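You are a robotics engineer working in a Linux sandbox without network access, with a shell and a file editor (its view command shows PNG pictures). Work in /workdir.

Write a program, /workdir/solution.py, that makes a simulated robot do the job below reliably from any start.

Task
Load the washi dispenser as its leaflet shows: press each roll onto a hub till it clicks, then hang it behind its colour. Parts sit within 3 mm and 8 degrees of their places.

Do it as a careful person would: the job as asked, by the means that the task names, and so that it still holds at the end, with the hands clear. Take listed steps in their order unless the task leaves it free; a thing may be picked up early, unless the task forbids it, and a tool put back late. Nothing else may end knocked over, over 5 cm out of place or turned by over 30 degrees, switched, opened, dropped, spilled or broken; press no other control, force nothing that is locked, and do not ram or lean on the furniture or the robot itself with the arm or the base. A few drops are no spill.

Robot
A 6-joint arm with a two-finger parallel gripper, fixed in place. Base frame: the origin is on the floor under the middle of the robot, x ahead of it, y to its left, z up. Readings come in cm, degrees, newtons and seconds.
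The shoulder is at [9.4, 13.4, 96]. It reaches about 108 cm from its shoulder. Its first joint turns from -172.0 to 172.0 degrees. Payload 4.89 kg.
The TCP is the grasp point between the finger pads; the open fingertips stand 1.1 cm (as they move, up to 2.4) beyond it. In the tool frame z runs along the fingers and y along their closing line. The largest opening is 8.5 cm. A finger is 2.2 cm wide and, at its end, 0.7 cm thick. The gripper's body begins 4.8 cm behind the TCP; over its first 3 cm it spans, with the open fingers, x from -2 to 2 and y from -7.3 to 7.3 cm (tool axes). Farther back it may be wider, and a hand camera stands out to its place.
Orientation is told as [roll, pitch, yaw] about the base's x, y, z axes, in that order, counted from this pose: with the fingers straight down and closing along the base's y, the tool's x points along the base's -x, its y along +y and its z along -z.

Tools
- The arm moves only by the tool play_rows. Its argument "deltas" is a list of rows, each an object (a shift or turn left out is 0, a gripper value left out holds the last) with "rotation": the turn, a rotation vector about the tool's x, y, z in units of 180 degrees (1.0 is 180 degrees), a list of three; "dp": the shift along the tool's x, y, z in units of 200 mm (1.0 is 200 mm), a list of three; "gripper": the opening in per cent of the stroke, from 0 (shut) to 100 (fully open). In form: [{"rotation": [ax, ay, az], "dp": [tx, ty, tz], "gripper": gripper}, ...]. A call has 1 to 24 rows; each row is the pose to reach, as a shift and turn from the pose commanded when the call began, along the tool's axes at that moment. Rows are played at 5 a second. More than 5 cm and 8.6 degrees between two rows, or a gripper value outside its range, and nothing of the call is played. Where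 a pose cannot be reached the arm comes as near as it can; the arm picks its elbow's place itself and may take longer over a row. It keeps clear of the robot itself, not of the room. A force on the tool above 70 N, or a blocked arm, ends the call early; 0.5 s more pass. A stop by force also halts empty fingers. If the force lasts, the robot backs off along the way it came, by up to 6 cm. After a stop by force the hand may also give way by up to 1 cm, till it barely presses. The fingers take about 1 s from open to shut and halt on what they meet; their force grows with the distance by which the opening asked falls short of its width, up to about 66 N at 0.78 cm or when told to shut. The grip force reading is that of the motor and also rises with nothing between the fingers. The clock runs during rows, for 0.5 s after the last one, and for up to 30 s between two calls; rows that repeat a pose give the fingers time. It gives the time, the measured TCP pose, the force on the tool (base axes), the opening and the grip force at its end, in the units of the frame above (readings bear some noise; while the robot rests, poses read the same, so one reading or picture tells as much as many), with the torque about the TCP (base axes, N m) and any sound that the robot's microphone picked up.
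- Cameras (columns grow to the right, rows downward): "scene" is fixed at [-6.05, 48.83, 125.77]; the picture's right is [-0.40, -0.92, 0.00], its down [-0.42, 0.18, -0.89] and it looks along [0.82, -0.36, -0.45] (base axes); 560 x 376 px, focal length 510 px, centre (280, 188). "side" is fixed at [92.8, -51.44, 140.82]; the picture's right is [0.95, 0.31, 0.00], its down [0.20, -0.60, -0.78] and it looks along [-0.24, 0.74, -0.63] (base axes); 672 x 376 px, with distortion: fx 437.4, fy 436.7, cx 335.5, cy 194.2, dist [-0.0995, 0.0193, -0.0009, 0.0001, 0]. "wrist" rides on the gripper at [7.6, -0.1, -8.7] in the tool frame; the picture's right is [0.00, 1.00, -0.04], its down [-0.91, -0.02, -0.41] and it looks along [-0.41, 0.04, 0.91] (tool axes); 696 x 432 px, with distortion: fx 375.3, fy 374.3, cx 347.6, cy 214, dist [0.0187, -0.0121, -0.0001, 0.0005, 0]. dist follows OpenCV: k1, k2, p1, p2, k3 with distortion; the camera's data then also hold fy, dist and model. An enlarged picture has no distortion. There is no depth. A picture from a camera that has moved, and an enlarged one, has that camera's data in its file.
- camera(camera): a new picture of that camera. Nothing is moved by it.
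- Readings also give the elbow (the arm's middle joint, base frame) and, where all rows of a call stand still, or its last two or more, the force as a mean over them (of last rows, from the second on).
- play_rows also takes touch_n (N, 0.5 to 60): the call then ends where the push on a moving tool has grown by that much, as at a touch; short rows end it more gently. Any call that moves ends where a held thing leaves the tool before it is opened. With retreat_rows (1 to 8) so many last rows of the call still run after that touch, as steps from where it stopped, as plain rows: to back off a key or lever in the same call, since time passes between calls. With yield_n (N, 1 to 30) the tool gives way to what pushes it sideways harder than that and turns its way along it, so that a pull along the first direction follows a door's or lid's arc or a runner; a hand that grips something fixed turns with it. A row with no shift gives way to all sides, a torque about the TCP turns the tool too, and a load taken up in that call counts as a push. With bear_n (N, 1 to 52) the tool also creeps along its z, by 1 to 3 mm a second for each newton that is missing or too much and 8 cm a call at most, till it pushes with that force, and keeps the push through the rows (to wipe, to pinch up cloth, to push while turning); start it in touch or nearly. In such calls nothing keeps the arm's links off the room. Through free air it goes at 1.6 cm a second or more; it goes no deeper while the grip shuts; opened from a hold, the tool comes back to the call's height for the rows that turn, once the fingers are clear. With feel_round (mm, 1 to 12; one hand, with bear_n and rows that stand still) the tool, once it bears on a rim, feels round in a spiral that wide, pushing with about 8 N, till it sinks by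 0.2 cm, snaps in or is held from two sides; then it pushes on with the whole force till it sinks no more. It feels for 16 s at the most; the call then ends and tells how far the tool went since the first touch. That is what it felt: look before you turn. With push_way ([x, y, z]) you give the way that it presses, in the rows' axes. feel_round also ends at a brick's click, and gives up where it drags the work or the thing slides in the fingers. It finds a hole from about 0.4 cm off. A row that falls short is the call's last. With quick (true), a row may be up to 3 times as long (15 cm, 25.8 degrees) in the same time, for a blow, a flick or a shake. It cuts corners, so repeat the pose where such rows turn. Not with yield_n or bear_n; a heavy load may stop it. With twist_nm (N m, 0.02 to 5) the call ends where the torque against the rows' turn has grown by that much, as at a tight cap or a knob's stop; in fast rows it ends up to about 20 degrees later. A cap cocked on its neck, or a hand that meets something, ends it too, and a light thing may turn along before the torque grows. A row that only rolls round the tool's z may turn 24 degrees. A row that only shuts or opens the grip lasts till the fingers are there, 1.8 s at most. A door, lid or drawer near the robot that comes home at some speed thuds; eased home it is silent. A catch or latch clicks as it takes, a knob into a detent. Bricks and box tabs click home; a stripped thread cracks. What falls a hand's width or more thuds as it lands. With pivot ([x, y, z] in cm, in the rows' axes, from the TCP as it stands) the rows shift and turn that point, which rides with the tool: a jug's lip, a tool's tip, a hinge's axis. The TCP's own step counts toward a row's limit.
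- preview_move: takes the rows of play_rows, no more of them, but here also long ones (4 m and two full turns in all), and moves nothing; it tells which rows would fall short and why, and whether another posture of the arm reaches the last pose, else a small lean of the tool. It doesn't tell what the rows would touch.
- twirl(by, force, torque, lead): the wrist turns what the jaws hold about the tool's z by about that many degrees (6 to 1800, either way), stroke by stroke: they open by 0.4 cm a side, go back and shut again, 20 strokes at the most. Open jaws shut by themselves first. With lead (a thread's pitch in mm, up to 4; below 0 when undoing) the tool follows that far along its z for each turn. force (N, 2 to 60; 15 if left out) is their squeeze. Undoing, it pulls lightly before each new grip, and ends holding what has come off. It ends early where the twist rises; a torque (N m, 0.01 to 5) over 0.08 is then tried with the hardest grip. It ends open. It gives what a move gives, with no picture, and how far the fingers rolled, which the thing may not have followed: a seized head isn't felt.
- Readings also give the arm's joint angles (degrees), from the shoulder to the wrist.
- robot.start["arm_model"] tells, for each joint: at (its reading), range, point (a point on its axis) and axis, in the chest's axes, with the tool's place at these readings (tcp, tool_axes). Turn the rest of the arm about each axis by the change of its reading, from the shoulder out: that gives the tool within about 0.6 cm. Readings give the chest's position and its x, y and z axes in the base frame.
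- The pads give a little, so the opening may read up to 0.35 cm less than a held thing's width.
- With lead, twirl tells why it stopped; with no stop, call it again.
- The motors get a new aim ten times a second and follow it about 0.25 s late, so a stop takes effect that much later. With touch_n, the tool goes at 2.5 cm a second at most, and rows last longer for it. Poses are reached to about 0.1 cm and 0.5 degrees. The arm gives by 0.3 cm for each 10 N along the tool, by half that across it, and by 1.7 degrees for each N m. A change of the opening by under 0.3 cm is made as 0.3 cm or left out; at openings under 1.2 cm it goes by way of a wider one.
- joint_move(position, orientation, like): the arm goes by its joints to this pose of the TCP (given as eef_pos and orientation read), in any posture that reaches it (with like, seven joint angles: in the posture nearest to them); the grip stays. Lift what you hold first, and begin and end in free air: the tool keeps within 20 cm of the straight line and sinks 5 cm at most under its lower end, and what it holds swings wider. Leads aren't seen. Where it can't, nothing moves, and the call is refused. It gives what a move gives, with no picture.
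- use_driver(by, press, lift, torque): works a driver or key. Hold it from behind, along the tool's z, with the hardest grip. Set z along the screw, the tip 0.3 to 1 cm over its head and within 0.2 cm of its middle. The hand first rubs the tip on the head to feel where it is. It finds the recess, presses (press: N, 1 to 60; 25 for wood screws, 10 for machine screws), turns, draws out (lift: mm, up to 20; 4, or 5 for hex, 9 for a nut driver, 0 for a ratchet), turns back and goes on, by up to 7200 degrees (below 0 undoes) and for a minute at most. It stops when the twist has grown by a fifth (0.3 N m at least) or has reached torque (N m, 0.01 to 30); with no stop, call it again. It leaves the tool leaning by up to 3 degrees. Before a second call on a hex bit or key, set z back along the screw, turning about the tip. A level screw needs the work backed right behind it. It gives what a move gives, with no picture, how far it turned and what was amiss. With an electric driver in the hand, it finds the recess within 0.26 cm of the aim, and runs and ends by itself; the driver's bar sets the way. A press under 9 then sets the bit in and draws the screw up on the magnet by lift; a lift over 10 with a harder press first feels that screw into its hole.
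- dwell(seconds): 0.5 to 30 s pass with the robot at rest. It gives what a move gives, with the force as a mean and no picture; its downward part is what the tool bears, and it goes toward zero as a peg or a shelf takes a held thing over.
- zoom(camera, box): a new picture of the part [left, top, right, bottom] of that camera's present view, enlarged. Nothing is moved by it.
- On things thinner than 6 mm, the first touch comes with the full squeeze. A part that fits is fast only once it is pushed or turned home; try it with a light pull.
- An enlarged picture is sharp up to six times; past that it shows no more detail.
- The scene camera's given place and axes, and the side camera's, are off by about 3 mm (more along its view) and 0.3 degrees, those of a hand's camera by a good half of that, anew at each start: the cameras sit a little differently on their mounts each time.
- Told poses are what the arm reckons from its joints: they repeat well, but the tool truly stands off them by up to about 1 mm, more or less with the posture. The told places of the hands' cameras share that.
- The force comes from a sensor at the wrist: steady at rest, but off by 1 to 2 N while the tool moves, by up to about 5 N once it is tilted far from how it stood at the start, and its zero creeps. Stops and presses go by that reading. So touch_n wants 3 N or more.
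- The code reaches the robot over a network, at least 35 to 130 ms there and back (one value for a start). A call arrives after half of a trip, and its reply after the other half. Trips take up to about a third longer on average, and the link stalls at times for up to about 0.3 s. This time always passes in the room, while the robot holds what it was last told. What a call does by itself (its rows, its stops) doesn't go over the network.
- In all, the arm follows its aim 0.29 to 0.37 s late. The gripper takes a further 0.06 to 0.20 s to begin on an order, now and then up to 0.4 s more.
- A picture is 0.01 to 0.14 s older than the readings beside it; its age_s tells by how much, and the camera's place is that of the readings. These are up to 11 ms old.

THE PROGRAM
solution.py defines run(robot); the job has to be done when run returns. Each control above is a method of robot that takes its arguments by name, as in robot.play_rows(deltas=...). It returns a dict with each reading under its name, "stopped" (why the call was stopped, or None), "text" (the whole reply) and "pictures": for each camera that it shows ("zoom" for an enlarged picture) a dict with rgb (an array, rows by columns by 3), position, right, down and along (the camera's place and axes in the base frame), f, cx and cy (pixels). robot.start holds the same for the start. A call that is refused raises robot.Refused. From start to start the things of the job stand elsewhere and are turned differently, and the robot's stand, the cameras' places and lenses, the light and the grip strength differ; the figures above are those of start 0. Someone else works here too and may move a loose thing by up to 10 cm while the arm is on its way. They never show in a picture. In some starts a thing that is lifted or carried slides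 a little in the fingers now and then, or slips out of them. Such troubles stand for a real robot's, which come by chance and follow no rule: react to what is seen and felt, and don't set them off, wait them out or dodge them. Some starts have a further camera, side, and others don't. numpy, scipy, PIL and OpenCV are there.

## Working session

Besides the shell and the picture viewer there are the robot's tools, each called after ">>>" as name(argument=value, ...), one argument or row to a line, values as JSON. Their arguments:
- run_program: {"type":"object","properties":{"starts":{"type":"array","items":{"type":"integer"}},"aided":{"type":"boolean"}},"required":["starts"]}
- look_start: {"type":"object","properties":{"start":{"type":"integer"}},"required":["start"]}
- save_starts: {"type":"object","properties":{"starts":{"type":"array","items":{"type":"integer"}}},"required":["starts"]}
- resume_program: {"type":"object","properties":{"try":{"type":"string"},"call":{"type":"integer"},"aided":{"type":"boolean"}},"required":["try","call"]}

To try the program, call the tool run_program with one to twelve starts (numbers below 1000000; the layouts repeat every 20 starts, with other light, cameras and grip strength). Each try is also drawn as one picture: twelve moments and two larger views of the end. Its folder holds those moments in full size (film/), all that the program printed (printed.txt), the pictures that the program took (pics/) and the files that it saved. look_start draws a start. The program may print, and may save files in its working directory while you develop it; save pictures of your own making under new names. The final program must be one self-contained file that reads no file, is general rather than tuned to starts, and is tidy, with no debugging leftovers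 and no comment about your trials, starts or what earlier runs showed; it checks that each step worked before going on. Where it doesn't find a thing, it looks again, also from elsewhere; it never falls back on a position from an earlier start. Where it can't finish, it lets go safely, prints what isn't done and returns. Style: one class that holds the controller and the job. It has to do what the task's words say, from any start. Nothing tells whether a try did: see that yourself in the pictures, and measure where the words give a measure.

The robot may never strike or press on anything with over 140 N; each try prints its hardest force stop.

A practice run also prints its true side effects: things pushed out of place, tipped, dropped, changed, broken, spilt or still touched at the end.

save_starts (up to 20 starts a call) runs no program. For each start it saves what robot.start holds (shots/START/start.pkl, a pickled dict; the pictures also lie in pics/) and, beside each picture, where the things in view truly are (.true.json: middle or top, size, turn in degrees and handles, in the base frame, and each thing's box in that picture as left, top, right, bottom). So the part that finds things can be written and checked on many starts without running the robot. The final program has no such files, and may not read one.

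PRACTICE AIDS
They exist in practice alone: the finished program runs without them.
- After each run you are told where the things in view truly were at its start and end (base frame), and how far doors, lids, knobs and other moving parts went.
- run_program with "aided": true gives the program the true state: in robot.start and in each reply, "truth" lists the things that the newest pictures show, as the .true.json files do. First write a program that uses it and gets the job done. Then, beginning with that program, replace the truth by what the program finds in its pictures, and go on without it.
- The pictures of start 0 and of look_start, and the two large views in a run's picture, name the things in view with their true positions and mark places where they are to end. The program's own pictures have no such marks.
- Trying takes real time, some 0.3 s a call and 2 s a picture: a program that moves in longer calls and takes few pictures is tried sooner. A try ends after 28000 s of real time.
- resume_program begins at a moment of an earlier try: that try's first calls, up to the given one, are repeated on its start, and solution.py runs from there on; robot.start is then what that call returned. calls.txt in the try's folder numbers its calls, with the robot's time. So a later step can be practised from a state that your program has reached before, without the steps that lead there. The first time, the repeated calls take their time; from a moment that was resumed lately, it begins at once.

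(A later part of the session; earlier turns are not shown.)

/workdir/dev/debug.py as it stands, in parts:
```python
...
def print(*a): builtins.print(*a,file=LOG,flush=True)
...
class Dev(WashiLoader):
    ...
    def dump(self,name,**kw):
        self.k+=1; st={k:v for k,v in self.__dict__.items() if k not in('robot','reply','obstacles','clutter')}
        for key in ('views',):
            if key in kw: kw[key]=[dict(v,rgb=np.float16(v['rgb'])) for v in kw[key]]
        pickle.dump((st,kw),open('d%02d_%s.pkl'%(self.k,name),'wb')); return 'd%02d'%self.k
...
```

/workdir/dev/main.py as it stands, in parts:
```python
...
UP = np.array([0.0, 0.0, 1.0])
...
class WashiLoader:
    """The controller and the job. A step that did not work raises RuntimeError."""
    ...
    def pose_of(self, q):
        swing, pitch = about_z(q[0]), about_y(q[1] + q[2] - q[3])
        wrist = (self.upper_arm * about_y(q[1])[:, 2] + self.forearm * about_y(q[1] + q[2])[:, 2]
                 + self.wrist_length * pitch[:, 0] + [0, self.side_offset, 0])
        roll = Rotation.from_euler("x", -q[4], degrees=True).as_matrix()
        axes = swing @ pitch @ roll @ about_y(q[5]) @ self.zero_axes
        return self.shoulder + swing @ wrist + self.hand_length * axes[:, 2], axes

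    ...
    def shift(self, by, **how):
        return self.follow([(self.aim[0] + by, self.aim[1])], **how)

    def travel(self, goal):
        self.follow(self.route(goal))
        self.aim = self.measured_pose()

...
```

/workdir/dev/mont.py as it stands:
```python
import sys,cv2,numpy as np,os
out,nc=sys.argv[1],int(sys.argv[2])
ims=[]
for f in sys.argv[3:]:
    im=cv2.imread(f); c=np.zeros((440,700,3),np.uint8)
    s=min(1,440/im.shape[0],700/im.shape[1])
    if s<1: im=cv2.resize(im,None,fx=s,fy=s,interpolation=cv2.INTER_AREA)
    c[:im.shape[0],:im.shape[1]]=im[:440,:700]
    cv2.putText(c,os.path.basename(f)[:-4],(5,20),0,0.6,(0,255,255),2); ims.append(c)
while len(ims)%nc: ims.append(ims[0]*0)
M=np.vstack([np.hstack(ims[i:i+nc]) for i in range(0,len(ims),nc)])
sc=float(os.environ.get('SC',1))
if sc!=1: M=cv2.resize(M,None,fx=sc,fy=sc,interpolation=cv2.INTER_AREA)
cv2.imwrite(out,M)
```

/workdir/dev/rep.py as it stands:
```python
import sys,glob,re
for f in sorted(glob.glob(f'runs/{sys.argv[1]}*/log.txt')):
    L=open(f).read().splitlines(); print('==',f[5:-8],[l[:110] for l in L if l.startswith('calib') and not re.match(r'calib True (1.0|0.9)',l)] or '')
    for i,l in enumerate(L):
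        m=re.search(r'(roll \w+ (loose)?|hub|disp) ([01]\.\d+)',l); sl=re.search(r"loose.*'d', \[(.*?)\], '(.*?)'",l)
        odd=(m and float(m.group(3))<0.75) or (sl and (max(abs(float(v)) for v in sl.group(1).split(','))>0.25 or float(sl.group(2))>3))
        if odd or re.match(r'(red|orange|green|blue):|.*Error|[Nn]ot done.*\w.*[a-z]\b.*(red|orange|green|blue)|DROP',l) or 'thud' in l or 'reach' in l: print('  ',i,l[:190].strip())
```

>>> run_program(
  starts=[3,7,14,11,4,5],
  aided=true,
)

```text
start 3: the program ran to its end; ended at 242 s after 140 calls; force stops 8, the hardest at 471 N; side effects: type r was pushed out of place; type o was pushed out of place; type collar was pushed out of place; pressed on grey bench with the arm or base; picture: runs/013_start3/film.png
truly, at the start (base frame, cm): washi dispenser middle [79.0, 16.9, 75.4], turned -8.0 degrees; tape hub middle [54.7, 21.5, 75.4], turned -79.0 degrees; tape hub middle [55.9, 29.4, 75.4], turned -132.0 degrees; tape hub middle [62.6, 20.3, 75.4], turned 67.0 degrees; tape hub middle [63.7, 28.2, 75.4], turned 68.0 degrees; red washi roll middle [108.1, -2.4, 73.5], turned -176.0 degrees; orange washi roll middle [93.0, 7.8, 73.5], turned 169.0 degrees; green washi roll middle [97.5, 12.9, 73.5], turned 112.0 degrees; blue washi roll middle [80.7, 2.9, 73.5], turned 136.0 degrees
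truly, at the end (base frame, cm): washi dispenser middle [80.3, 14.7, 75.4], turned 0.0 degrees; tape hub middle [52.8, 31.0, 75.1], turned -40.0 degrees; tape hub middle [75.6, 16.0, 77.0], turned -90.0 degrees; tape hub middle [59.0, 22.1, 74.1], turned -62.0 degrees; tape hub middle [77.3, 48.5, 74.2], turned -139.0 degrees; red washi roll middle [75.8, 15.9, 77.0], turned 36.0 degrees; orange washi roll middle [52.8, 31.0, 75.1], turned -40.0 degrees; green washi roll middle [97.5, 12.9, 73.5], turned 112.0 degrees; blue washi roll middle [80.7, 2.9, 73.5], turned 136.0 degrees; dispenser leaflet middle [104.9, 31.3, 85.3], turned -47.0 degrees; hub block middle [74.9, 21.4, 77.2], turned -95.0 degrees

start 7: the program ran to its end; ended at 979 s after 525 calls; force stops 2, the hardest at 511 N; side effects: none; picture: runs/013_start7/film.png
truly, at the start (base frame, cm): washi dispenser middle [76.5, -13.7, 75.2], turned 36.0 degrees; tape hub middle [58.5, 2.2, 75.2], turned -115.0 degrees; tape hub middle [65.3, 6.4, 75.2], turned -36.0 degrees; tape hub middle [62.7, -4.6, 75.2], turned -143.0 degrees; tape hub middle [69.5, -0.4, 75.2], turned -138.0 degrees; red washi roll middle [78.5, -33.5, 73.3], turned 124.0 degrees; orange washi roll middle [87.6, -32.4, 73.3], turned -25.0 degrees; green washi roll middle [94.1, -26.9, 73.3], turned -91.0 degrees; blue washi roll middle [89.1, -16.4, 73.3], turned 133.0 degrees; hub block middle [64.0, 0.9, 73.5], turned -59.0 degrees
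truly, at the end (base frame, cm): washi dispenser middle [77.3, -15.4, 75.2], turned 28.0 degrees; tape hub middle [75.3, -15.0, 76.8], turned 118.0 degrees; tape hub middle [85.6, -1.0, 74.0], turned 76.0 degrees; tape hub middle [72.7, -16.4, 76.8], turned 117.0 degrees; tape hub middle [78.2, -6.4, 75.2], turned -153.0 degrees; red washi roll middle [72.7, -16.4, 76.8], turned 117.0 degrees; orange washi roll middle [75.3, -15.0, 76.8], turned 118.0 degrees; green washi roll middle [85.6, -1.0, 74.0], turned 84.0 degrees; blue washi roll middle [89.1, -16.4, 73.3], turned 133.0 degrees; hub block middle [72.8, -4.8, 73.5], turned -62.0 degrees; dispenser leaflet middle [96.4, 4.6, 86.3], turned -55.0 degrees; letter o block middle [57.1, 27.7, 74.0], turned -14.0 degrees; letter r block middle [53.7, 34.2, 74.1], turned -57.0 degrees; locking collar middle [38.2, 25.7, 73.1], turned -62.0 degrees

start 14: the program ran to its end; ended at 737 s after 388 calls; force stops 0; side effects: none; picture: runs/013_start14/film.png
truly, at the start (base frame, cm): washi dispenser middle [68.9, -16.2, 76.0], turned 47.0 degrees; tape hub middle [45.3, -7.6, 76.0], turned -70.0 degrees; tape hub middle [52.0, -3.8, 76.0], turned 36.0 degrees; tape hub middle [49.0, -14.4, 76.0], turned -122.0 degrees; tape hub middle [55.8, -10.6, 76.0], turned -78.0 degrees; red washi roll middle [86.0, -38.3, 74.1], turned 130.0 degrees; orange washi roll middle [95.4, -25.3, 74.1], turned 155.0 degrees; green washi roll middle [73.3, -26.5, 74.1], turned 56.0 degrees; blue washi roll middle [66.2, -33.7, 74.1], turned 166.0 degrees; letter o block middle [54.4, 20.9, 74.9], turned -108.0 degrees; letter r block middle [47.5, 26.8, 74.9], turned -6.0 degrees; locking collar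 middle [40.4, 17.9, 73.9], turned -75.0 degrees; dispenser leaflet middle [75.4, 5.3, 86.4], turned -50.0 degrees; letter v block middle [40.3, 33.3, 74.8], turned -84.0 degrees; hub block middle [50.5, -9.1, 74.3], turned -61.0 degrees; type holder middle [35.2, 44.2, 74.7], turned -97.0 degrees
truly, at the end (base frame, cm): washi dispenser middle [68.9, -16.2, 76.0], turned 47.0 degrees; tape hub middle [67.0, -16.5, 77.5], turned -43.0 degrees; tape hub middle [69.1, -14.2, 77.5], turned 137.0 degrees; tape hub middle [64.9, -18.7, 77.5], turned 137.0 degrees; tape hub middle [71.1, -12.0, 77.5], turned -43.0 degrees; red washi roll middle [64.9, -18.7, 77.5], turned -43.0 degrees; orange washi roll middle [67.0, -16.5, 77.5], turned 137.0 degrees; green washi roll middle [69.1, -14.2, 77.5], turned 137.0 degrees; blue washi roll middle [71.1, -12.0, 77.5], turned 137.0 degrees; dispenser leaflet middle [75.4, 5.3, 86.4], turned -50.0 degrees; hub block middle [50.6, -9.1, 74.3], turned -61.0 degrees; letter o block middle [54.4, 20.9, 74.9], turned -108.0 degrees

start 11: the program ran to its end; ended at 456 s after 246 calls; force stops 0; side effects: none; picture: runs/013_start11/film.png
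truly, at the start (base frame, cm): washi dispenser middle [79.8, -8.0, 75.0], turned -14.0 degrees; tape hub middle [63.3, 8.4, 75.0], turned -120.0 degrees; tape hub middle [70.1, 12.3, 75.0], turned 178.0 degrees; tape hub middle [67.2, 1.6, 75.0], turned -76.0 degrees; tape hub middle [73.9, 5.5, 75.0], turned -75.0 degrees; red washi roll middle [101.5, -23.1, 73.2], turned 127.0 degrees; orange washi roll middle [91.0, -18.4, 73.2], turned -49.0 degrees; green washi roll middle [82.9, -26.8, 73.2], turned -143.0 degrees; blue washi roll middle [93.7, -31.6, 73.2], turned 148.0 degrees; hub block middle [68.6, 6.9, 73.3], turned -60.0 degrees; locking collar middle [43.6, 27.5, 72.9], turned -86.0 degrees; letter o block middle [51.0, 34.6, 73.8], turned -54.0 degrees; letter r block middle [47.9, 40.9, 73.9], turned -64.0 degrees
truly, at the end (base frame, cm): washi dispenser middle [79.8, -8.3, 75.0], turned -15.0 degrees; tape hub middle [78.6, -6.7, 76.5], turned -105.0 degrees; tape hub middle [75.7, -6.0, 76.5], turned -105.0 degrees; tape hub middle [81.5, -7.5, 76.5], turned -105.0 degrees; tape hub middle [84.4, -8.2, 76.5], turned -105.0 degrees; red washi roll middle [75.9, -6.0, 76.5], turned 75.0 degrees; orange washi roll middle [78.7, -6.8, 76.5], turned 75.0 degrees; green washi roll middle [81.5, -7.5, 76.5], turned 75.0 degrees; blue washi roll middle [84.4, -8.2, 76.5], turned 75.0 degrees; hub block middle [68.6, 6.9, 73.3], turned -60.0 degrees; dispenser leaflet middle [98.0, 12.7, 86.7], turned -53.0 degrees

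start 4: the program ran to its end; ended at 1938 s after 1272 calls; force stops 0; side effects: none; picture: runs/013_start4/film.png
truly, at the start (base frame, cm): washi dispenser middle [35.6, -52.9, 75.8], turned -41.0 degrees; tape hub middle [29.4, -27.3, 75.8], turned 64.0 degrees; tape hub middle [37.5, -29.0, 75.8], turned -46.0 degrees; tape hub middle [27.7, -35.3, 75.8], turned 165.0 degrees; tape hub middle [35.7, -37.1, 75.8], turned -81.0 degrees; red washi roll middle [28.2, -73.4, 73.8], turned 62.0 degrees; orange washi roll middle [22.5, -79.9, 73.8], turned -150.0 degrees; green washi roll middle [49.6, -85.2, 73.8], turned 120.0 degrees; blue washi roll middle [23.6, -66.4, 73.8], turned 137.0 degrees; letter o block middle [53.7, -18.2, 74.5], turned -103.0 degrees; hub block middle [32.6, -32.2, 74.0], turned -102.0 degrees; dispenser leaflet middle [65.2, -47.3, 86.7], turned -78.0 degrees; locking collar middle [43.4, -6.4, 73.6], turned -117.0 degrees; letter r block middle [53.0, -4.3, 74.4], turned -101.0 degrees; letter v block middle [54.3, 5.6, 74.5], turned -95.0 degrees
truly, at the end (base frame, cm): washi dispenser middle [35.6, -52.9, 75.8], turned -41.0 degrees; tape hub middle [29.4, -27.3, 75.8], turned 64.0 degrees; tape hub middle [37.7, -53.0, 77.4], turned 49.0 degrees; tape hub middle [27.7, -35.3, 75.8], turned 165.0 degrees; tape hub middle [35.7, -37.1, 75.8], turned -81.0 degrees; red washi roll middle [28.2, -73.4, 73.8], turned 62.0 degrees; orange washi roll middle [22.5, -79.9, 73.8], turned -150.0 degrees; green washi roll middle [37.7, -53.0, 77.4], turned -131.0 degrees; blue washi roll middle [23.6, -66.4, 73.8], turned 137.0 degrees; hub block middle [32.6, -32.2, 74.0], turned -102.0 degrees; dispenser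 leaflet middle [65.2, -47.3, 86.7], turned -78.0 degrees; letter o block middle [53.7, -18.2, 74.5], turned -103.0 degrees

start 5: the program ran to its end; ended at 165 s after 98 calls; force stops 1, the hardest at 482 N; side effects: washi hub2 on the floor; type o was pushed out of place; washi loaded leaflet is still touched; pressed on grey bench with the arm or base; picture: runs/013_start5/film.png
truly, at the start (base frame, cm): washi dispenser middle [62.6, 34.0, 76.4], turned 17.0 degrees; tape hub middle [37.0, 35.2, 76.4], turned -164.0 degrees; tape hub middle [37.5, 43.3, 76.4], turned 149.0 degrees; tape hub middle [45.1, 34.7, 76.4], turned 169.0 degrees; tape hub middle [45.6, 42.8, 76.4], turned 81.0 degrees; red washi roll middle [80.3, 31.2, 74.5], turned 150.0 degrees; orange washi roll middle [90.3, 41.5, 74.5], turned -11.0 degrees; green washi roll middle [80.0, 42.3, 74.5], turned -171.0 degrees; blue washi roll middle [84.7, 47.7, 74.5], turned -138.0 degrees; hub block middle [41.3, 39.0, 74.7], turned -3.0 degrees
truly, at the end (base frame, cm): washi dispenser middle [64.3, 33.4, 76.4], turned 17.0 degrees; tape hub middle [53.2, 46.1, 77.0], turned 132.0 degrees; tape hub middle [59.1, 50.5, 76.4], turned 100.0 degrees; tape hub middle [38.6, 73.1, 2.2], turned 80.0 degrees; tape hub middle [77.3, 39.2, 75.2], turned -40.0 degrees; red washi roll middle [59.1, 50.5, 76.4], turned 161.0 degrees; orange washi roll middle [90.3, 41.5, 74.5], turned -11.0 degrees; green washi roll middle [80.0, 42.4, 74.5], turned -171.0 degrees; blue washi roll middle [84.7, 47.7, 74.5], turned -138.0 degrees; hub block middle [57.5, 45.0, 74.7], turned -60.0 degrees; dispenser leaflet middle [54.7, 67.3, 88.1], turned -18.0 degrees; letter r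 block middle [9.1, 54.7, 75.2], turned 5.0 degrees; locking collar middle [7.1, 44.1, 74.2], turned 18.0 degrees
```

```bash
cd /workdir && python dev/rep.py 013; tail -qn1 runs/013*/log.txt
```

```text
== 013_start11 
   82 d41 roll blue  0.21 None true [84.4, -8.2, 76.5]
   83 blue: the roll isn't where it was
   86 d43 roll blue loose 0.34 None true [84.4, -8.2, 76.5]
== 013_start14 
   25 orange: the fingers didn't close on the roll
   59 d29 roll green loose 0.54 None true [69.1, -14.3, 84.0]
   60 d30 roll green loose 0.54 None true [69.1, -14.3, 84.0]
   61 d31 roll green loose 0.49 None true [69.1, -14.3, 84.0]
   62 d32 roll green loose 0.14 None true [69.1, -14.3, 84.0]
   63 d33 roll green loose 0.46 None true [69.1, -14.3, 84.0]
   64 green: can't make out the roll in the fingers
   66 d35 roll green loose 0.52 None true [69.1, -14.4, 83.8]
   67 d36 roll green loose 0.53 None true [69.1, -14.4, 83.8]
   68 d37 roll green loose 0.48 None true [69.1, -14.4, 83.8]
   69 d38 roll green loose 0.09 None true [69.1, -14.4, 83.8]
   70 d39 roll green loose 0.43 None true [69.1, -14.4, 83.8]
   71 green: can't make out the roll in the fingers
   73 d41 roll green loose 0.46 None true [69.0, -14.3, 83.9]
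   74 d42 roll green loose 0.44 None true [69.0, -14.3, 83.9]
   75 d43 roll green loose 0.42 None true [69.0, -14.3, 83.9]
   76 d44 roll green loose 0.07 None true [69.0, -14.3, 83.9]
   77 d45 roll green loose 0.43 None true [69.0, -14.3, 83.9]
   78 green: can't make out the roll in the fingers
   80 d47 roll green loose 0.63 ([69.01, -14.41, 83.95], 'd', [-0.04, -0.05, -0.01], '0.9') true [69.0, -14.3, 83.9]
   88 d51 roll green  0.0 None true [69.1, -14.3, 77.5]
   89 green: the roll isn't where it was
   92 d53 roll green loose 0.4 None true [69.1, -14.3, 77.5]
   94 d54 roll green  0.15 None true [69.1, -14.3, 77.5]
   123 d67 roll blue  0.14 None true [71.1, -12.1, 77.5]
   124 blue: the roll isn't where it was
   127 d69 roll blue loose 0.43 None true [71.1, -12.1, 77.5]
   129 d70 roll blue  0.18 None true [71.1, -12.1, 77.5]
   131 d71 roll blue loose 0.88 ([71.14, -12.11, 84.04], 'd', [0.03, 0.0, 0.1], '4.5') true [71.1, -12.0, 83.9]
== 013_start3 
   35 #119 t212 ["out of reach, approached as far as the arm can: row 12 (row 12: the arm would meet the robot's body; short by 0.2 cm and 3.0 degrees)"]  F [0.2, -1.8, 0.8] w 5.68
   36 orange: the arm fell short of its aim
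   38 orange: stopped in row 2: the force on the tool passed its limit at 471 N (the readings are from after the stop); the commanded pose is now the measured one
   39 #121 t216 ['heard: thud'] stopped in row 1: the force on the tool passed its limit at 461 N (the readings are from after the stop); the commanded pose is now the measured one F [170.8, 1.
   40 orange: stopped in row 1: the force on the tool passed its limit at 461 N (the readings are from after the stop); the commanded pose is now the measured one
   42 orange: stopped in row 1: the force on the tool passed its limit at 405 N (the readings are from after the stop); the commanded pose is now the measured one
   44 orange: stopped in row 1: the force on the tool passed its limit at 307 N (the readings are from after the stop); the commanded pose is now the measured one
   46 orange: stopped in row 1: the force on the tool passed its limit at 156 N (the readings are from after the stop); the commanded pose is now the measured one
   48 orange: stopped in row 1: the force on the tool passed its limit at 202 N (the readings are from after the stop); the commanded pose is now the measured one
   50 orange: stopped in row 1: the force on the tool passed its limit at 104 N (the readings are from after the stop); the commanded pose is now the measured one
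   52 orange: stopped in row 1: the force on the tool passed its limit at 120 N (the readings are from after the stop); the commanded pose is now the measured one
   53 orange: no free way for the arm
   54 orange: no free way for the arm
   55 orange: no free way for the arm
   56 orange: no free way for the arm
   57 orange: no free way for the arm
   58 orange: no free way for the arm
   59 orange: no free way for the arm
   60 orange: no free way for the arm
   61 orange: no free way for the arm
   62 orange: no free way for the arm
   63 orange: no free way for the arm
   64 orange: no free way for the arm
   65 orange: no free way for the arm
   76 TypeError: unsupported operand type(s) for -: 'float' and 'NoneType'
== 013_start4 
   7 red: no free grasp
   11 red: no free grasp
   15 red: no free grasp
   19 red: no free grasp
   23 red: no free grasp
   27 red: no free grasp
   31 red: no free grasp
   35 red: no free grasp
   39 red: no free grasp
   43 red: no free grasp
   47 red: no free grasp
   51 red: no free grasp
   55 red: no free grasp
   59 red: no free grasp
   63 red: no free grasp
   67 red: no free grasp
   71 red: no free grasp
   75 red: no free grasp
   79 red: no free grasp
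   83 red: no free grasp
   87 red: no free grasp
   91 red: no free grasp
   95 red: no free grasp
   99 red: no free grasp
   101 orange: no free grasp
   105 orange: no free grasp
   109 orange: no free grasp
   113 orange: no free grasp
   117 orange: no free grasp
   121 orange: no free grasp
   125 orange: no free grasp
   129 orange: no free grasp
   133 orange: no free grasp
   137 orange: no free grasp
   141 orange: no free grasp
   145 orange: no free grasp
   149 orange: no free grasp
   153 orange: no free grasp
   157 orange: no free grasp
   161 orange: no free grasp
   165 orange: no free grasp
   169 orange: no free grasp
   173 orange: no free grasp
   177 orange: no free grasp
   181 orange: no free grasp
   185 orange: no free grasp
   189 orange: no free grasp
   193 orange: no free grasp
   213 blue: no free grasp
   217 blue: no free grasp
   221 blue: no free grasp
   225 blue: no free grasp
   229 blue: no free grasp
   233 blue: no free grasp
   237 blue: no free grasp
   241 blue: no free grasp
   245 blue: no free grasp
   249 blue: no free grasp
   253 blue: no free grasp
   257 blue: no free grasp
   261 blue: no free grasp
   265 blue: no free grasp
   269 blue: no free grasp
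   273 blue: no free grasp
   277 blue: no free grasp
   281 blue: no free grasp
   285 blue: no free grasp
   289 blue: no free grasp
   293 blue: no free grasp
   297 blue: no free grasp
   301 blue: no free grasp
   305 blue: no free grasp
   311 not done: ['red', 'orange', 'blue']
== 013_start5 
   17 #77 t138 ["out of reach, approached as far as the arm can: row 12 (row 12: the arm would meet the robot's body; short by 0.2 cm and 4.0 degrees)"]  F [0.5, 1.1, 1.8] w 5.76
   18 red: the arm fell short of its aim
   20 red: stopped in row 2: the force on the tool passed its limit at 482 N (the readings are from after the stop); the commanded pose is now the measured one
   21 #79 t144 ['heard: thud, thud'] stopped in row 2: the arm was blocked (forearm on something outside); the commanded pose is now the measured one F [0.7, -1.0, 3.3] w 8.4
   22 red: stopped in row 2: the arm was blocked (forearm on something outside); the commanded pose is now the measured one
   23 red: no free way for the arm
   24 red: no free way for the arm
   25 red: no free way for the arm
   26 red: no free way for the arm
   27 red: no free way for the arm
   28 red: no free way for the arm
   29 red: no free way for the arm
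   30 red: no free way for the arm
   31 red: no free way for the arm
   32 red: no free way for the arm
   33 red: no free way for the arm
   34 red: no free way for the arm
   35 red: no free way for the arm
   36 red: no free way for the arm
   37 red: no free way for the arm
   38 red: no free way for the arm
   39 red: no free way for the arm
   40 red: no free way for the arm
   41 red: no free way for the arm
   52 TypeError: unsupported operand type(s) for -: 'float' and 'NoneType'
== 013_start7 
   28 orange: the fingers didn't close on the roll
   40 d23 roll orange  0.73 ([58.64, 2.5, 75.09], 'd', [0.14, 0.23, 0.0], '0.0') true [58.6, 2.3, 75.2]
   51 d29 roll orange loose 0.06 None true [74.4, -13.7, 76.8]
   53 d30 roll orange  0.0 None true [74.4, -13.7, 76.8]
   54 orange: the fingers didn't close on the roll
   57 d32 roll orange loose 0.04 None true [74.4, -13.7, 76.8]
   59 d33 roll orange  0.0 None true [74.4, -13.7, 76.8]
   60 orange: the fingers didn't close on the roll
   63 d35 roll orange loose 0.0 None true [74.4, -13.7, 76.8]
   65 d36 roll orange  0.0 None true [74.4, -13.7, 76.8]
   66 orange: the fingers didn't close on the roll
   69 d38 roll orange loose 0.0 None true [74.4, -13.7, 76.8]
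   71 d39 roll orange  0.0 None true [74.4, -13.7, 76.8]
   72 orange: the fingers didn't close on the roll
   75 d41 roll orange loose 0.0 None true [74.4, -13.7, 76.8]
   77 d42 roll orange  0.0 None true [74.4, -13.7, 76.8]
   78 orange: the fingers didn't close on the roll
   81 d44 roll orange loose 0.0 None true [74.4, -13.7, 76.8]
   83 d45 roll orange  0.0 None true [74.4, -13.7, 76.8]
   84 orange: the fingers didn't close on the roll
   87 d47 roll orange loose 0.01 None true [74.4, -13.7, 76.8]
   89 d48 roll orange  0.0 None true [74.4, -13.7, 76.8]
   90 orange: the fingers didn't close on the roll
   93 d50 roll orange loose 0.0 None true [74.4, -13.7, 76.8]
   95 d51 roll orange  0.0 None true [74.4, -13.7, 76.8]
   96 orange: the fingers didn't close on the roll
   97 orange: no free way for the arm
   98 orange: no free way for the arm
   99 orange: no free way for the arm
   100 orange: no free way for the arm
   101 orange: no free way for the arm
   102 orange: no free way for the arm
   103 orange: no free way for the arm
   104 orange: no free way for the arm
   105 orange: no free way for the arm
   106 orange: no free way for the arm
   107 orange: no free way for the arm
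   112 green: the roll slipped from the fingers
   124 #506 t954 ["out of reach, approached as far as the arm can: row 11 (row 11: the arm would meet the robot's body; short by 0.6 cm and 9.0 degrees)"]  F [2.7, 0.8, -0.6] w 5.63
   125 green: the arm fell short of its aim
   127 green: stopped in row 1: the force on the tool passed its limit at 511 N (the readings are from after the stop); the commanded pose is now the measured one
   128 green: no free way for the arm
   129 green: no free way for the arm
   130 green: no free way for the arm
   131 green: no free way for the arm
   133 green: stopped in row 2: the force on the tool passed its limit at 127 N (the readings are from after the stop); the commanded pose is now the measured one
   134 green: no free way for the arm
   135 green: no free way for the arm
   136 green: no free way for the arm
   137 green: no free way for the arm
   138 green: no free way for the arm
   139 green: no free way for the arm
   140 green: no free way for the arm
   141 green: no free way for the arm
   142 green: no free way for the arm
   143 green: no free way for the arm
   144 green: no free way for the arm
   145 green: no free way for the arm
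   146 green: no free way for the arm
   157 TypeError: unsupported operand type(s) for -: 'float' and 'NoneType'
not done: ['orange']
not done: []

not done: ['red', 'orange', 'blue']
```

```bash
cd /workdir
sed -n 12,22p runs/013_start5/log.txt | cut -c1-260; sed -n 72,82p runs/013_start5/calls.txt; ls runs/013_start5/film; SC=0.7 python dev/mont.py dev/a.png 3 $(ls runs/013_start5/film/*.png | sed -n 9,11p)
```

```text
  d10 roll red loose 1.0 ([37.62, 43.17, 88.56], 'd', [-0.01, 0.0, -0.03], '0.2') true [37.6, 43.2, 88.6]
  d11 hub 1.0 ([37.46, 43.22, 75.52], [-0.05, 0.19, -0.0])
   #69 t124 [] stopped in row 16: TOUCH F [0.0, 0.1, 1.3] w 4.59
  lowered: off [0.01, 0.1, 0.14] F [0.0, 0.1, 1.3]
   #73 t128 ['heard: snap']  F [-1.4, -1.6, 18.4] w 4.59
PICK red #76 t133
   #77 t138 ["out of reach, approached as far as the arm can: row 12 (row 12: the arm would meet the robot's body; short by 0.2 cm and 4.0 degrees)"]  F [0.5, 1.1, 1.8] w 5.76
red: the arm fell short of its aim
   #78 t141 [] stopped in row 2: the force on the tool passed its limit at 482 N (the readings are from after the stop); the commanded pose is now the measured one F [46.8, -29.1, -20.0] w 8.37
red: stopped in row 2: the force on the tool passed its limit at 482 N (the readings are from after the stop); the commanded pose is now the measured one
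   #79 t144 ['heard: thud, thud'] stopped in row 2: the arm was blocked (forearm on something outside); the commanded pose is now the measured one F [0.7, -1.0, 3.3] w 8.4
72 126.8 s play_rows
73 127.8 s play_rows
74 129.1 s play_rows
75 130.4 s play_rows
76 133.2 s play_rows
77 137.9 s play_rows
78 140.7 s play_rows
79 143.6 s play_rows
80 144.8 s play_rows
81 145.9 s play_rows
82 147.1 s play_rows
00_0s.png
01_14s.png
02_33s.png
03_46s.png
04_71s.png
05_86s.png
06_97s.png
07_115s.png
08_133s.png
09_148s.png
10_156s.png
11_165s.png
```

View /workdir/dev/a.png

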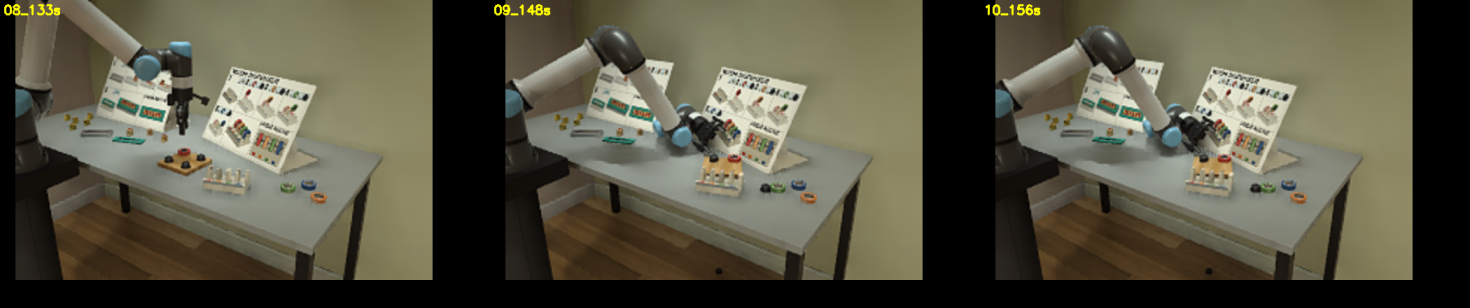

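```bash
cd /workdir && cat > solution.py <<'EOF'
def run(robot):
    print(robot.start['text'][:900])
    print(robot.preview_move(deltas=[{"dp":[0,0,0]}])['text'])
    for i in range(2):
        r=robot.play_rows(deltas=[{"dp":[0,0,0],"rotation":[0,0,0],"gripper":100}])
        print([r[k] for k in ('t','eef_pos','orientation','joint angles','stopped')])
EOF
```

```text
(no output)
```

>>> resume_program(
  try="013_start5",
  call=77,
)

```text
start 5: the program ran to its end; ended at 144 s after 3 calls; force stops 1, the hardest at 482 N; side effects: washi hub2 on the floor; type o was pushed out of place; washi loaded leaflet is still touched; pressed on grey bench with the arm or base; picture: runs/014_start5/film.png
truly, at the start (base frame, cm): washi dispenser middle [62.6, 34.0, 76.4], turned 17.0 degrees; tape hub middle [37.0, 35.2, 76.4], turned -164.0 degrees; tape hub middle [37.5, 43.3, 76.4], turned 149.0 degrees; tape hub middle [45.1, 34.7, 76.4], turned 169.0 degrees; tape hub middle [45.6, 42.8, 76.4], turned 81.0 degrees; red washi roll middle [80.3, 31.2, 74.5], turned 150.0 degrees; orange washi roll middle [90.3, 41.5, 74.5], turned -11.0 degrees; green washi roll middle [80.0, 42.3, 74.5], turned -171.0 degrees; blue washi roll middle [84.7, 47.7, 74.5], turned -138.0 degrees; hub block middle [41.3, 39.0, 74.7], turned -3.0 degrees
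truly, at the end (base frame, cm): washi dispenser middle [64.3, 33.4, 76.4], turned 17.0 degrees; tape hub middle [53.2, 46.1, 77.0], turned 132.0 degrees; tape hub middle [59.1, 50.5, 76.4], turned 100.0 degrees; tape hub middle [38.6, 73.1, 2.2], turned 80.0 degrees; tape hub middle [77.3, 39.2, 75.2], turned -40.0 degrees; red washi roll middle [59.1, 50.5, 76.4], turned 161.0 degrees; orange washi roll middle [90.3, 41.5, 74.5], turned -11.0 degrees; green washi roll middle [80.0, 42.4, 74.5], turned -171.0 degrees; blue washi roll middle [84.7, 47.7, 74.5], turned -138.0 degrees; hub block middle [57.5, 45.0, 74.7], turned -60.0 degrees; dispenser leaflet middle [54.7, 67.2, 88.1], turned -18.0 degrees; letter r block middle [9.1, 54.7, 75.2], turned 5.0 degrees; locking collar middle [7.1, 44.1, 74.2], turned 18.0 degrees
t: 137.9
eef_pos: [33.05, 44.79, 84.38]
orientation: [7.2, 61.7, 166.8]
wrist_force: [0.5, 1.1, 1.8]
torque: [0.06, 0.41, -0.05]
width: 5.76
grasp_force: 0.0
joint angles: [67.6, 35.0, 0.0, 119.3, 156.3, 151.9, -96.0]
elbow: [14.61, 22.79, 130.81]
out of reach, approached as far as the arm can: row 12 (row 12: the arm would meet the robot's body; short by 0.2 cm and 4.0 degrees)
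joints allow a turn about the tool's z of: [130.0, 0.0]
chest position: [0.02, -0.01, 96.02]
chest axes: [[1.0, 0.0, 0.0], [0.0, 1.0, 0.0], [0.0, 0.0, 1.0]]
every row is in reach
[140.7, [44.3, 48.05, 78.17], [-67.5, 70.7, 81.0], [61.0, 57.2, 0.0, 99.1, 145.2, 172.3, -61.0], 'stopped in row 1: the force on the tool passed its limit at 482 N (the readings are from after the stop); the commanded pose is now the measured one']
[143.6, [48.97, 53.89, 79.98], [-80.5, 37.2, 68.1], [60.3, 64.2, 0.0, 86.1, 165.3, 172.2, -52.8], 'stopped in row 1: the arm was blocked (forearm on something outside); the commanded pose is now the measured one']
```

```bash
cd /workdir && cat > solution.py <<'EOF'
def run(robot):
    print(robot.preview_move(deltas=[{"dp":[0,0,0],"gripper":100}])['text'])
    for i in range(1):
        r=robot.play_rows(deltas=[{"dp":[0,0,0],"rotation":[0,0,0]}])
        print([r[k] for k in ('t','eef_pos','orientation','joint angles','stopped')])
EOF
```

```text
(no output)
```

>>> resume_program(
  try="013_start5",
  call=77,
)

```text
start 5: the program ran to its end; ended at 139 s after 2 calls; force stops 0; side effects: none; picture: runs/015_start5/film.png
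truly, at the start (base frame, cm): washi dispenser middle [62.6, 34.0, 76.4], turned 17.0 degrees; tape hub middle [37.0, 35.2, 76.4], turned -164.0 degrees; tape hub middle [37.5, 43.3, 76.4], turned 149.0 degrees; tape hub middle [45.1, 34.7, 76.4], turned 169.0 degrees; tape hub middle [45.6, 42.8, 76.4], turned 81.0 degrees; red washi roll middle [80.3, 31.2, 74.5], turned 150.0 degrees; orange washi roll middle [90.3, 41.5, 74.5], turned -11.0 degrees; green washi roll middle [80.0, 42.3, 74.5], turned -171.0 degrees; blue washi roll middle [84.7, 47.7, 74.5], turned -138.0 degrees; hub block middle [41.3, 39.0, 74.7], turned -3.0 degrees
truly, at the end (base frame, cm): washi dispenser middle [62.6, 34.0, 76.4], turned 17.0 degrees; tape hub middle [37.0, 35.2, 76.4], turned -164.0 degrees; tape hub middle [37.4, 43.3, 76.4], turned 149.0 degrees; tape hub middle [45.1, 34.7, 76.4], turned 169.0 degrees; tape hub middle [45.6, 42.8, 76.4], turned 81.0 degrees; red washi roll middle [37.4, 43.3, 76.4], turned -150.0 degrees; orange washi roll middle [90.3, 41.5, 74.5], turned -11.0 degrees; green washi roll middle [80.0, 42.3, 74.5], turned -171.0 degrees; blue washi roll middle [84.7, 47.7, 74.5], turned -138.0 degrees; hub block middle [41.3, 39.0, 74.7], turned -3.0 degrees; letter o block middle [19.4, 52.4, 75.2], turned 3.0 degrees; letter r block middle [9.1, 54.7, 75.2], turned 5.0 degrees; locking collar middle [7.1, 44.1, 74.2], turned 18.0 degrees; dispenser leaflet middle [54.7, 67.2, 88.1], turned -18.0 degrees; letter v block middle [2.2, 49.5, 75.3], turned 16.0 degrees; type holder middle [-9.3, 41.3, 75.1], turned 35.0 degrees
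every row is in reach
[138.9, [33.06, 44.79, 84.37], [7.3, 61.6, 166.9], [67.6, 35.1, 0.0, 119.4, 156.3, 151.9, -96.1], None]
```

```bash
cd /workdir && cat > dev/exp.py <<'EOF'

import re
def run(robot):
    w=WashiLoader(robot)
    w.shift((115-w.aim[0][2])*UP)
    q0=np.array([0,15,85,100,90,0.]); w.travel(w.pose_of(q0))
    def prev(poses):
        o,a=w.aim
        rows=[{"dp":((p-o)@a/20).tolist(),"rotation":(Rotation.from_matrix(a.T@r).as_rotvec()/np.pi).tolist()} for p,r in poses]
        return robot.preview_move(deltas=rows)
    rng=np.random.default_rng(1); out=[]
    for i in range(420):
        q=rng.uniform([-60,-5,40,20,15,-172],[50,60,150,200,165,172])
        if i%2: q[4]=rng.uniform(110,165)
        Q=[q0+(q-q0)*t for t in np.linspace(0,1,25)[1:]]
        try: t=prev([w.pose_of(x) for x in Q])['text']
        except robot.Refused as e: t='refused'
        out.append((Q,t))
    w.robot=None; w.reply=None
    pickle.dump((w,out),open('prev.pkl','wb')) if False else pickle.dump(out,open('prev.pkl','wb'))
    print(w.limits)
EOF
cat dev/main.py dev/debug.py dev/exp.py > solution.py
```

```text
(no output)
```

>>> run_program(
  starts=[25],
  aided=true,
)

```text
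start 25: the program ran to its end; ended at 36 s after 422 calls; force stops 0; side effects: none; picture: runs/016_start25/film.png
truly, at the start (base frame, cm): washi dispenser middle [62.6, 34.0, 76.4], turned 17.0 degrees; tape hub middle [37.0, 35.2, 76.4], turned -164.0 degrees; tape hub middle [37.5, 43.3, 76.4], turned 149.0 degrees; tape hub middle [45.1, 34.7, 76.4], turned 169.0 degrees; tape hub middle [45.6, 42.8, 76.4], turned 81.0 degrees; red washi roll middle [80.3, 31.2, 74.5], turned 150.0 degrees; orange washi roll middle [90.3, 41.5, 74.5], turned -11.0 degrees; green washi roll middle [80.0, 42.3, 74.5], turned -171.0 degrees; blue washi roll middle [84.7, 47.7, 74.5], turned -138.0 degrees; hub block middle [41.3, 39.0, 74.7], turned -3.0 degrees; dispenser leaflet middle [54.7, 67.2, 88.1], turned -18.0 degrees; letter o block middle [19.4, 52.4, 75.2], turned 3.0 degrees
truly, at the end (base frame, cm): washi dispenser middle [62.6, 34.0, 76.4], turned 17.0 degrees; tape hub middle [37.0, 35.2, 76.4], turned -164.0 degrees; tape hub middle [37.5, 43.3, 76.4], turned 149.0 degrees; tape hub middle [45.1, 34.7, 76.4], turned 169.0 degrees; tape hub middle [45.6, 42.8, 76.4], turned 81.0 degrees; red washi roll middle [80.3, 31.2, 74.5], turned 150.0 degrees; orange washi roll middle [90.3, 41.5, 74.5], turned -11.0 degrees; green washi roll middle [80.0, 42.3, 74.5], turned -171.0 degrees; blue washi roll middle [84.7, 47.7, 74.5], turned -138.0 degrees
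```

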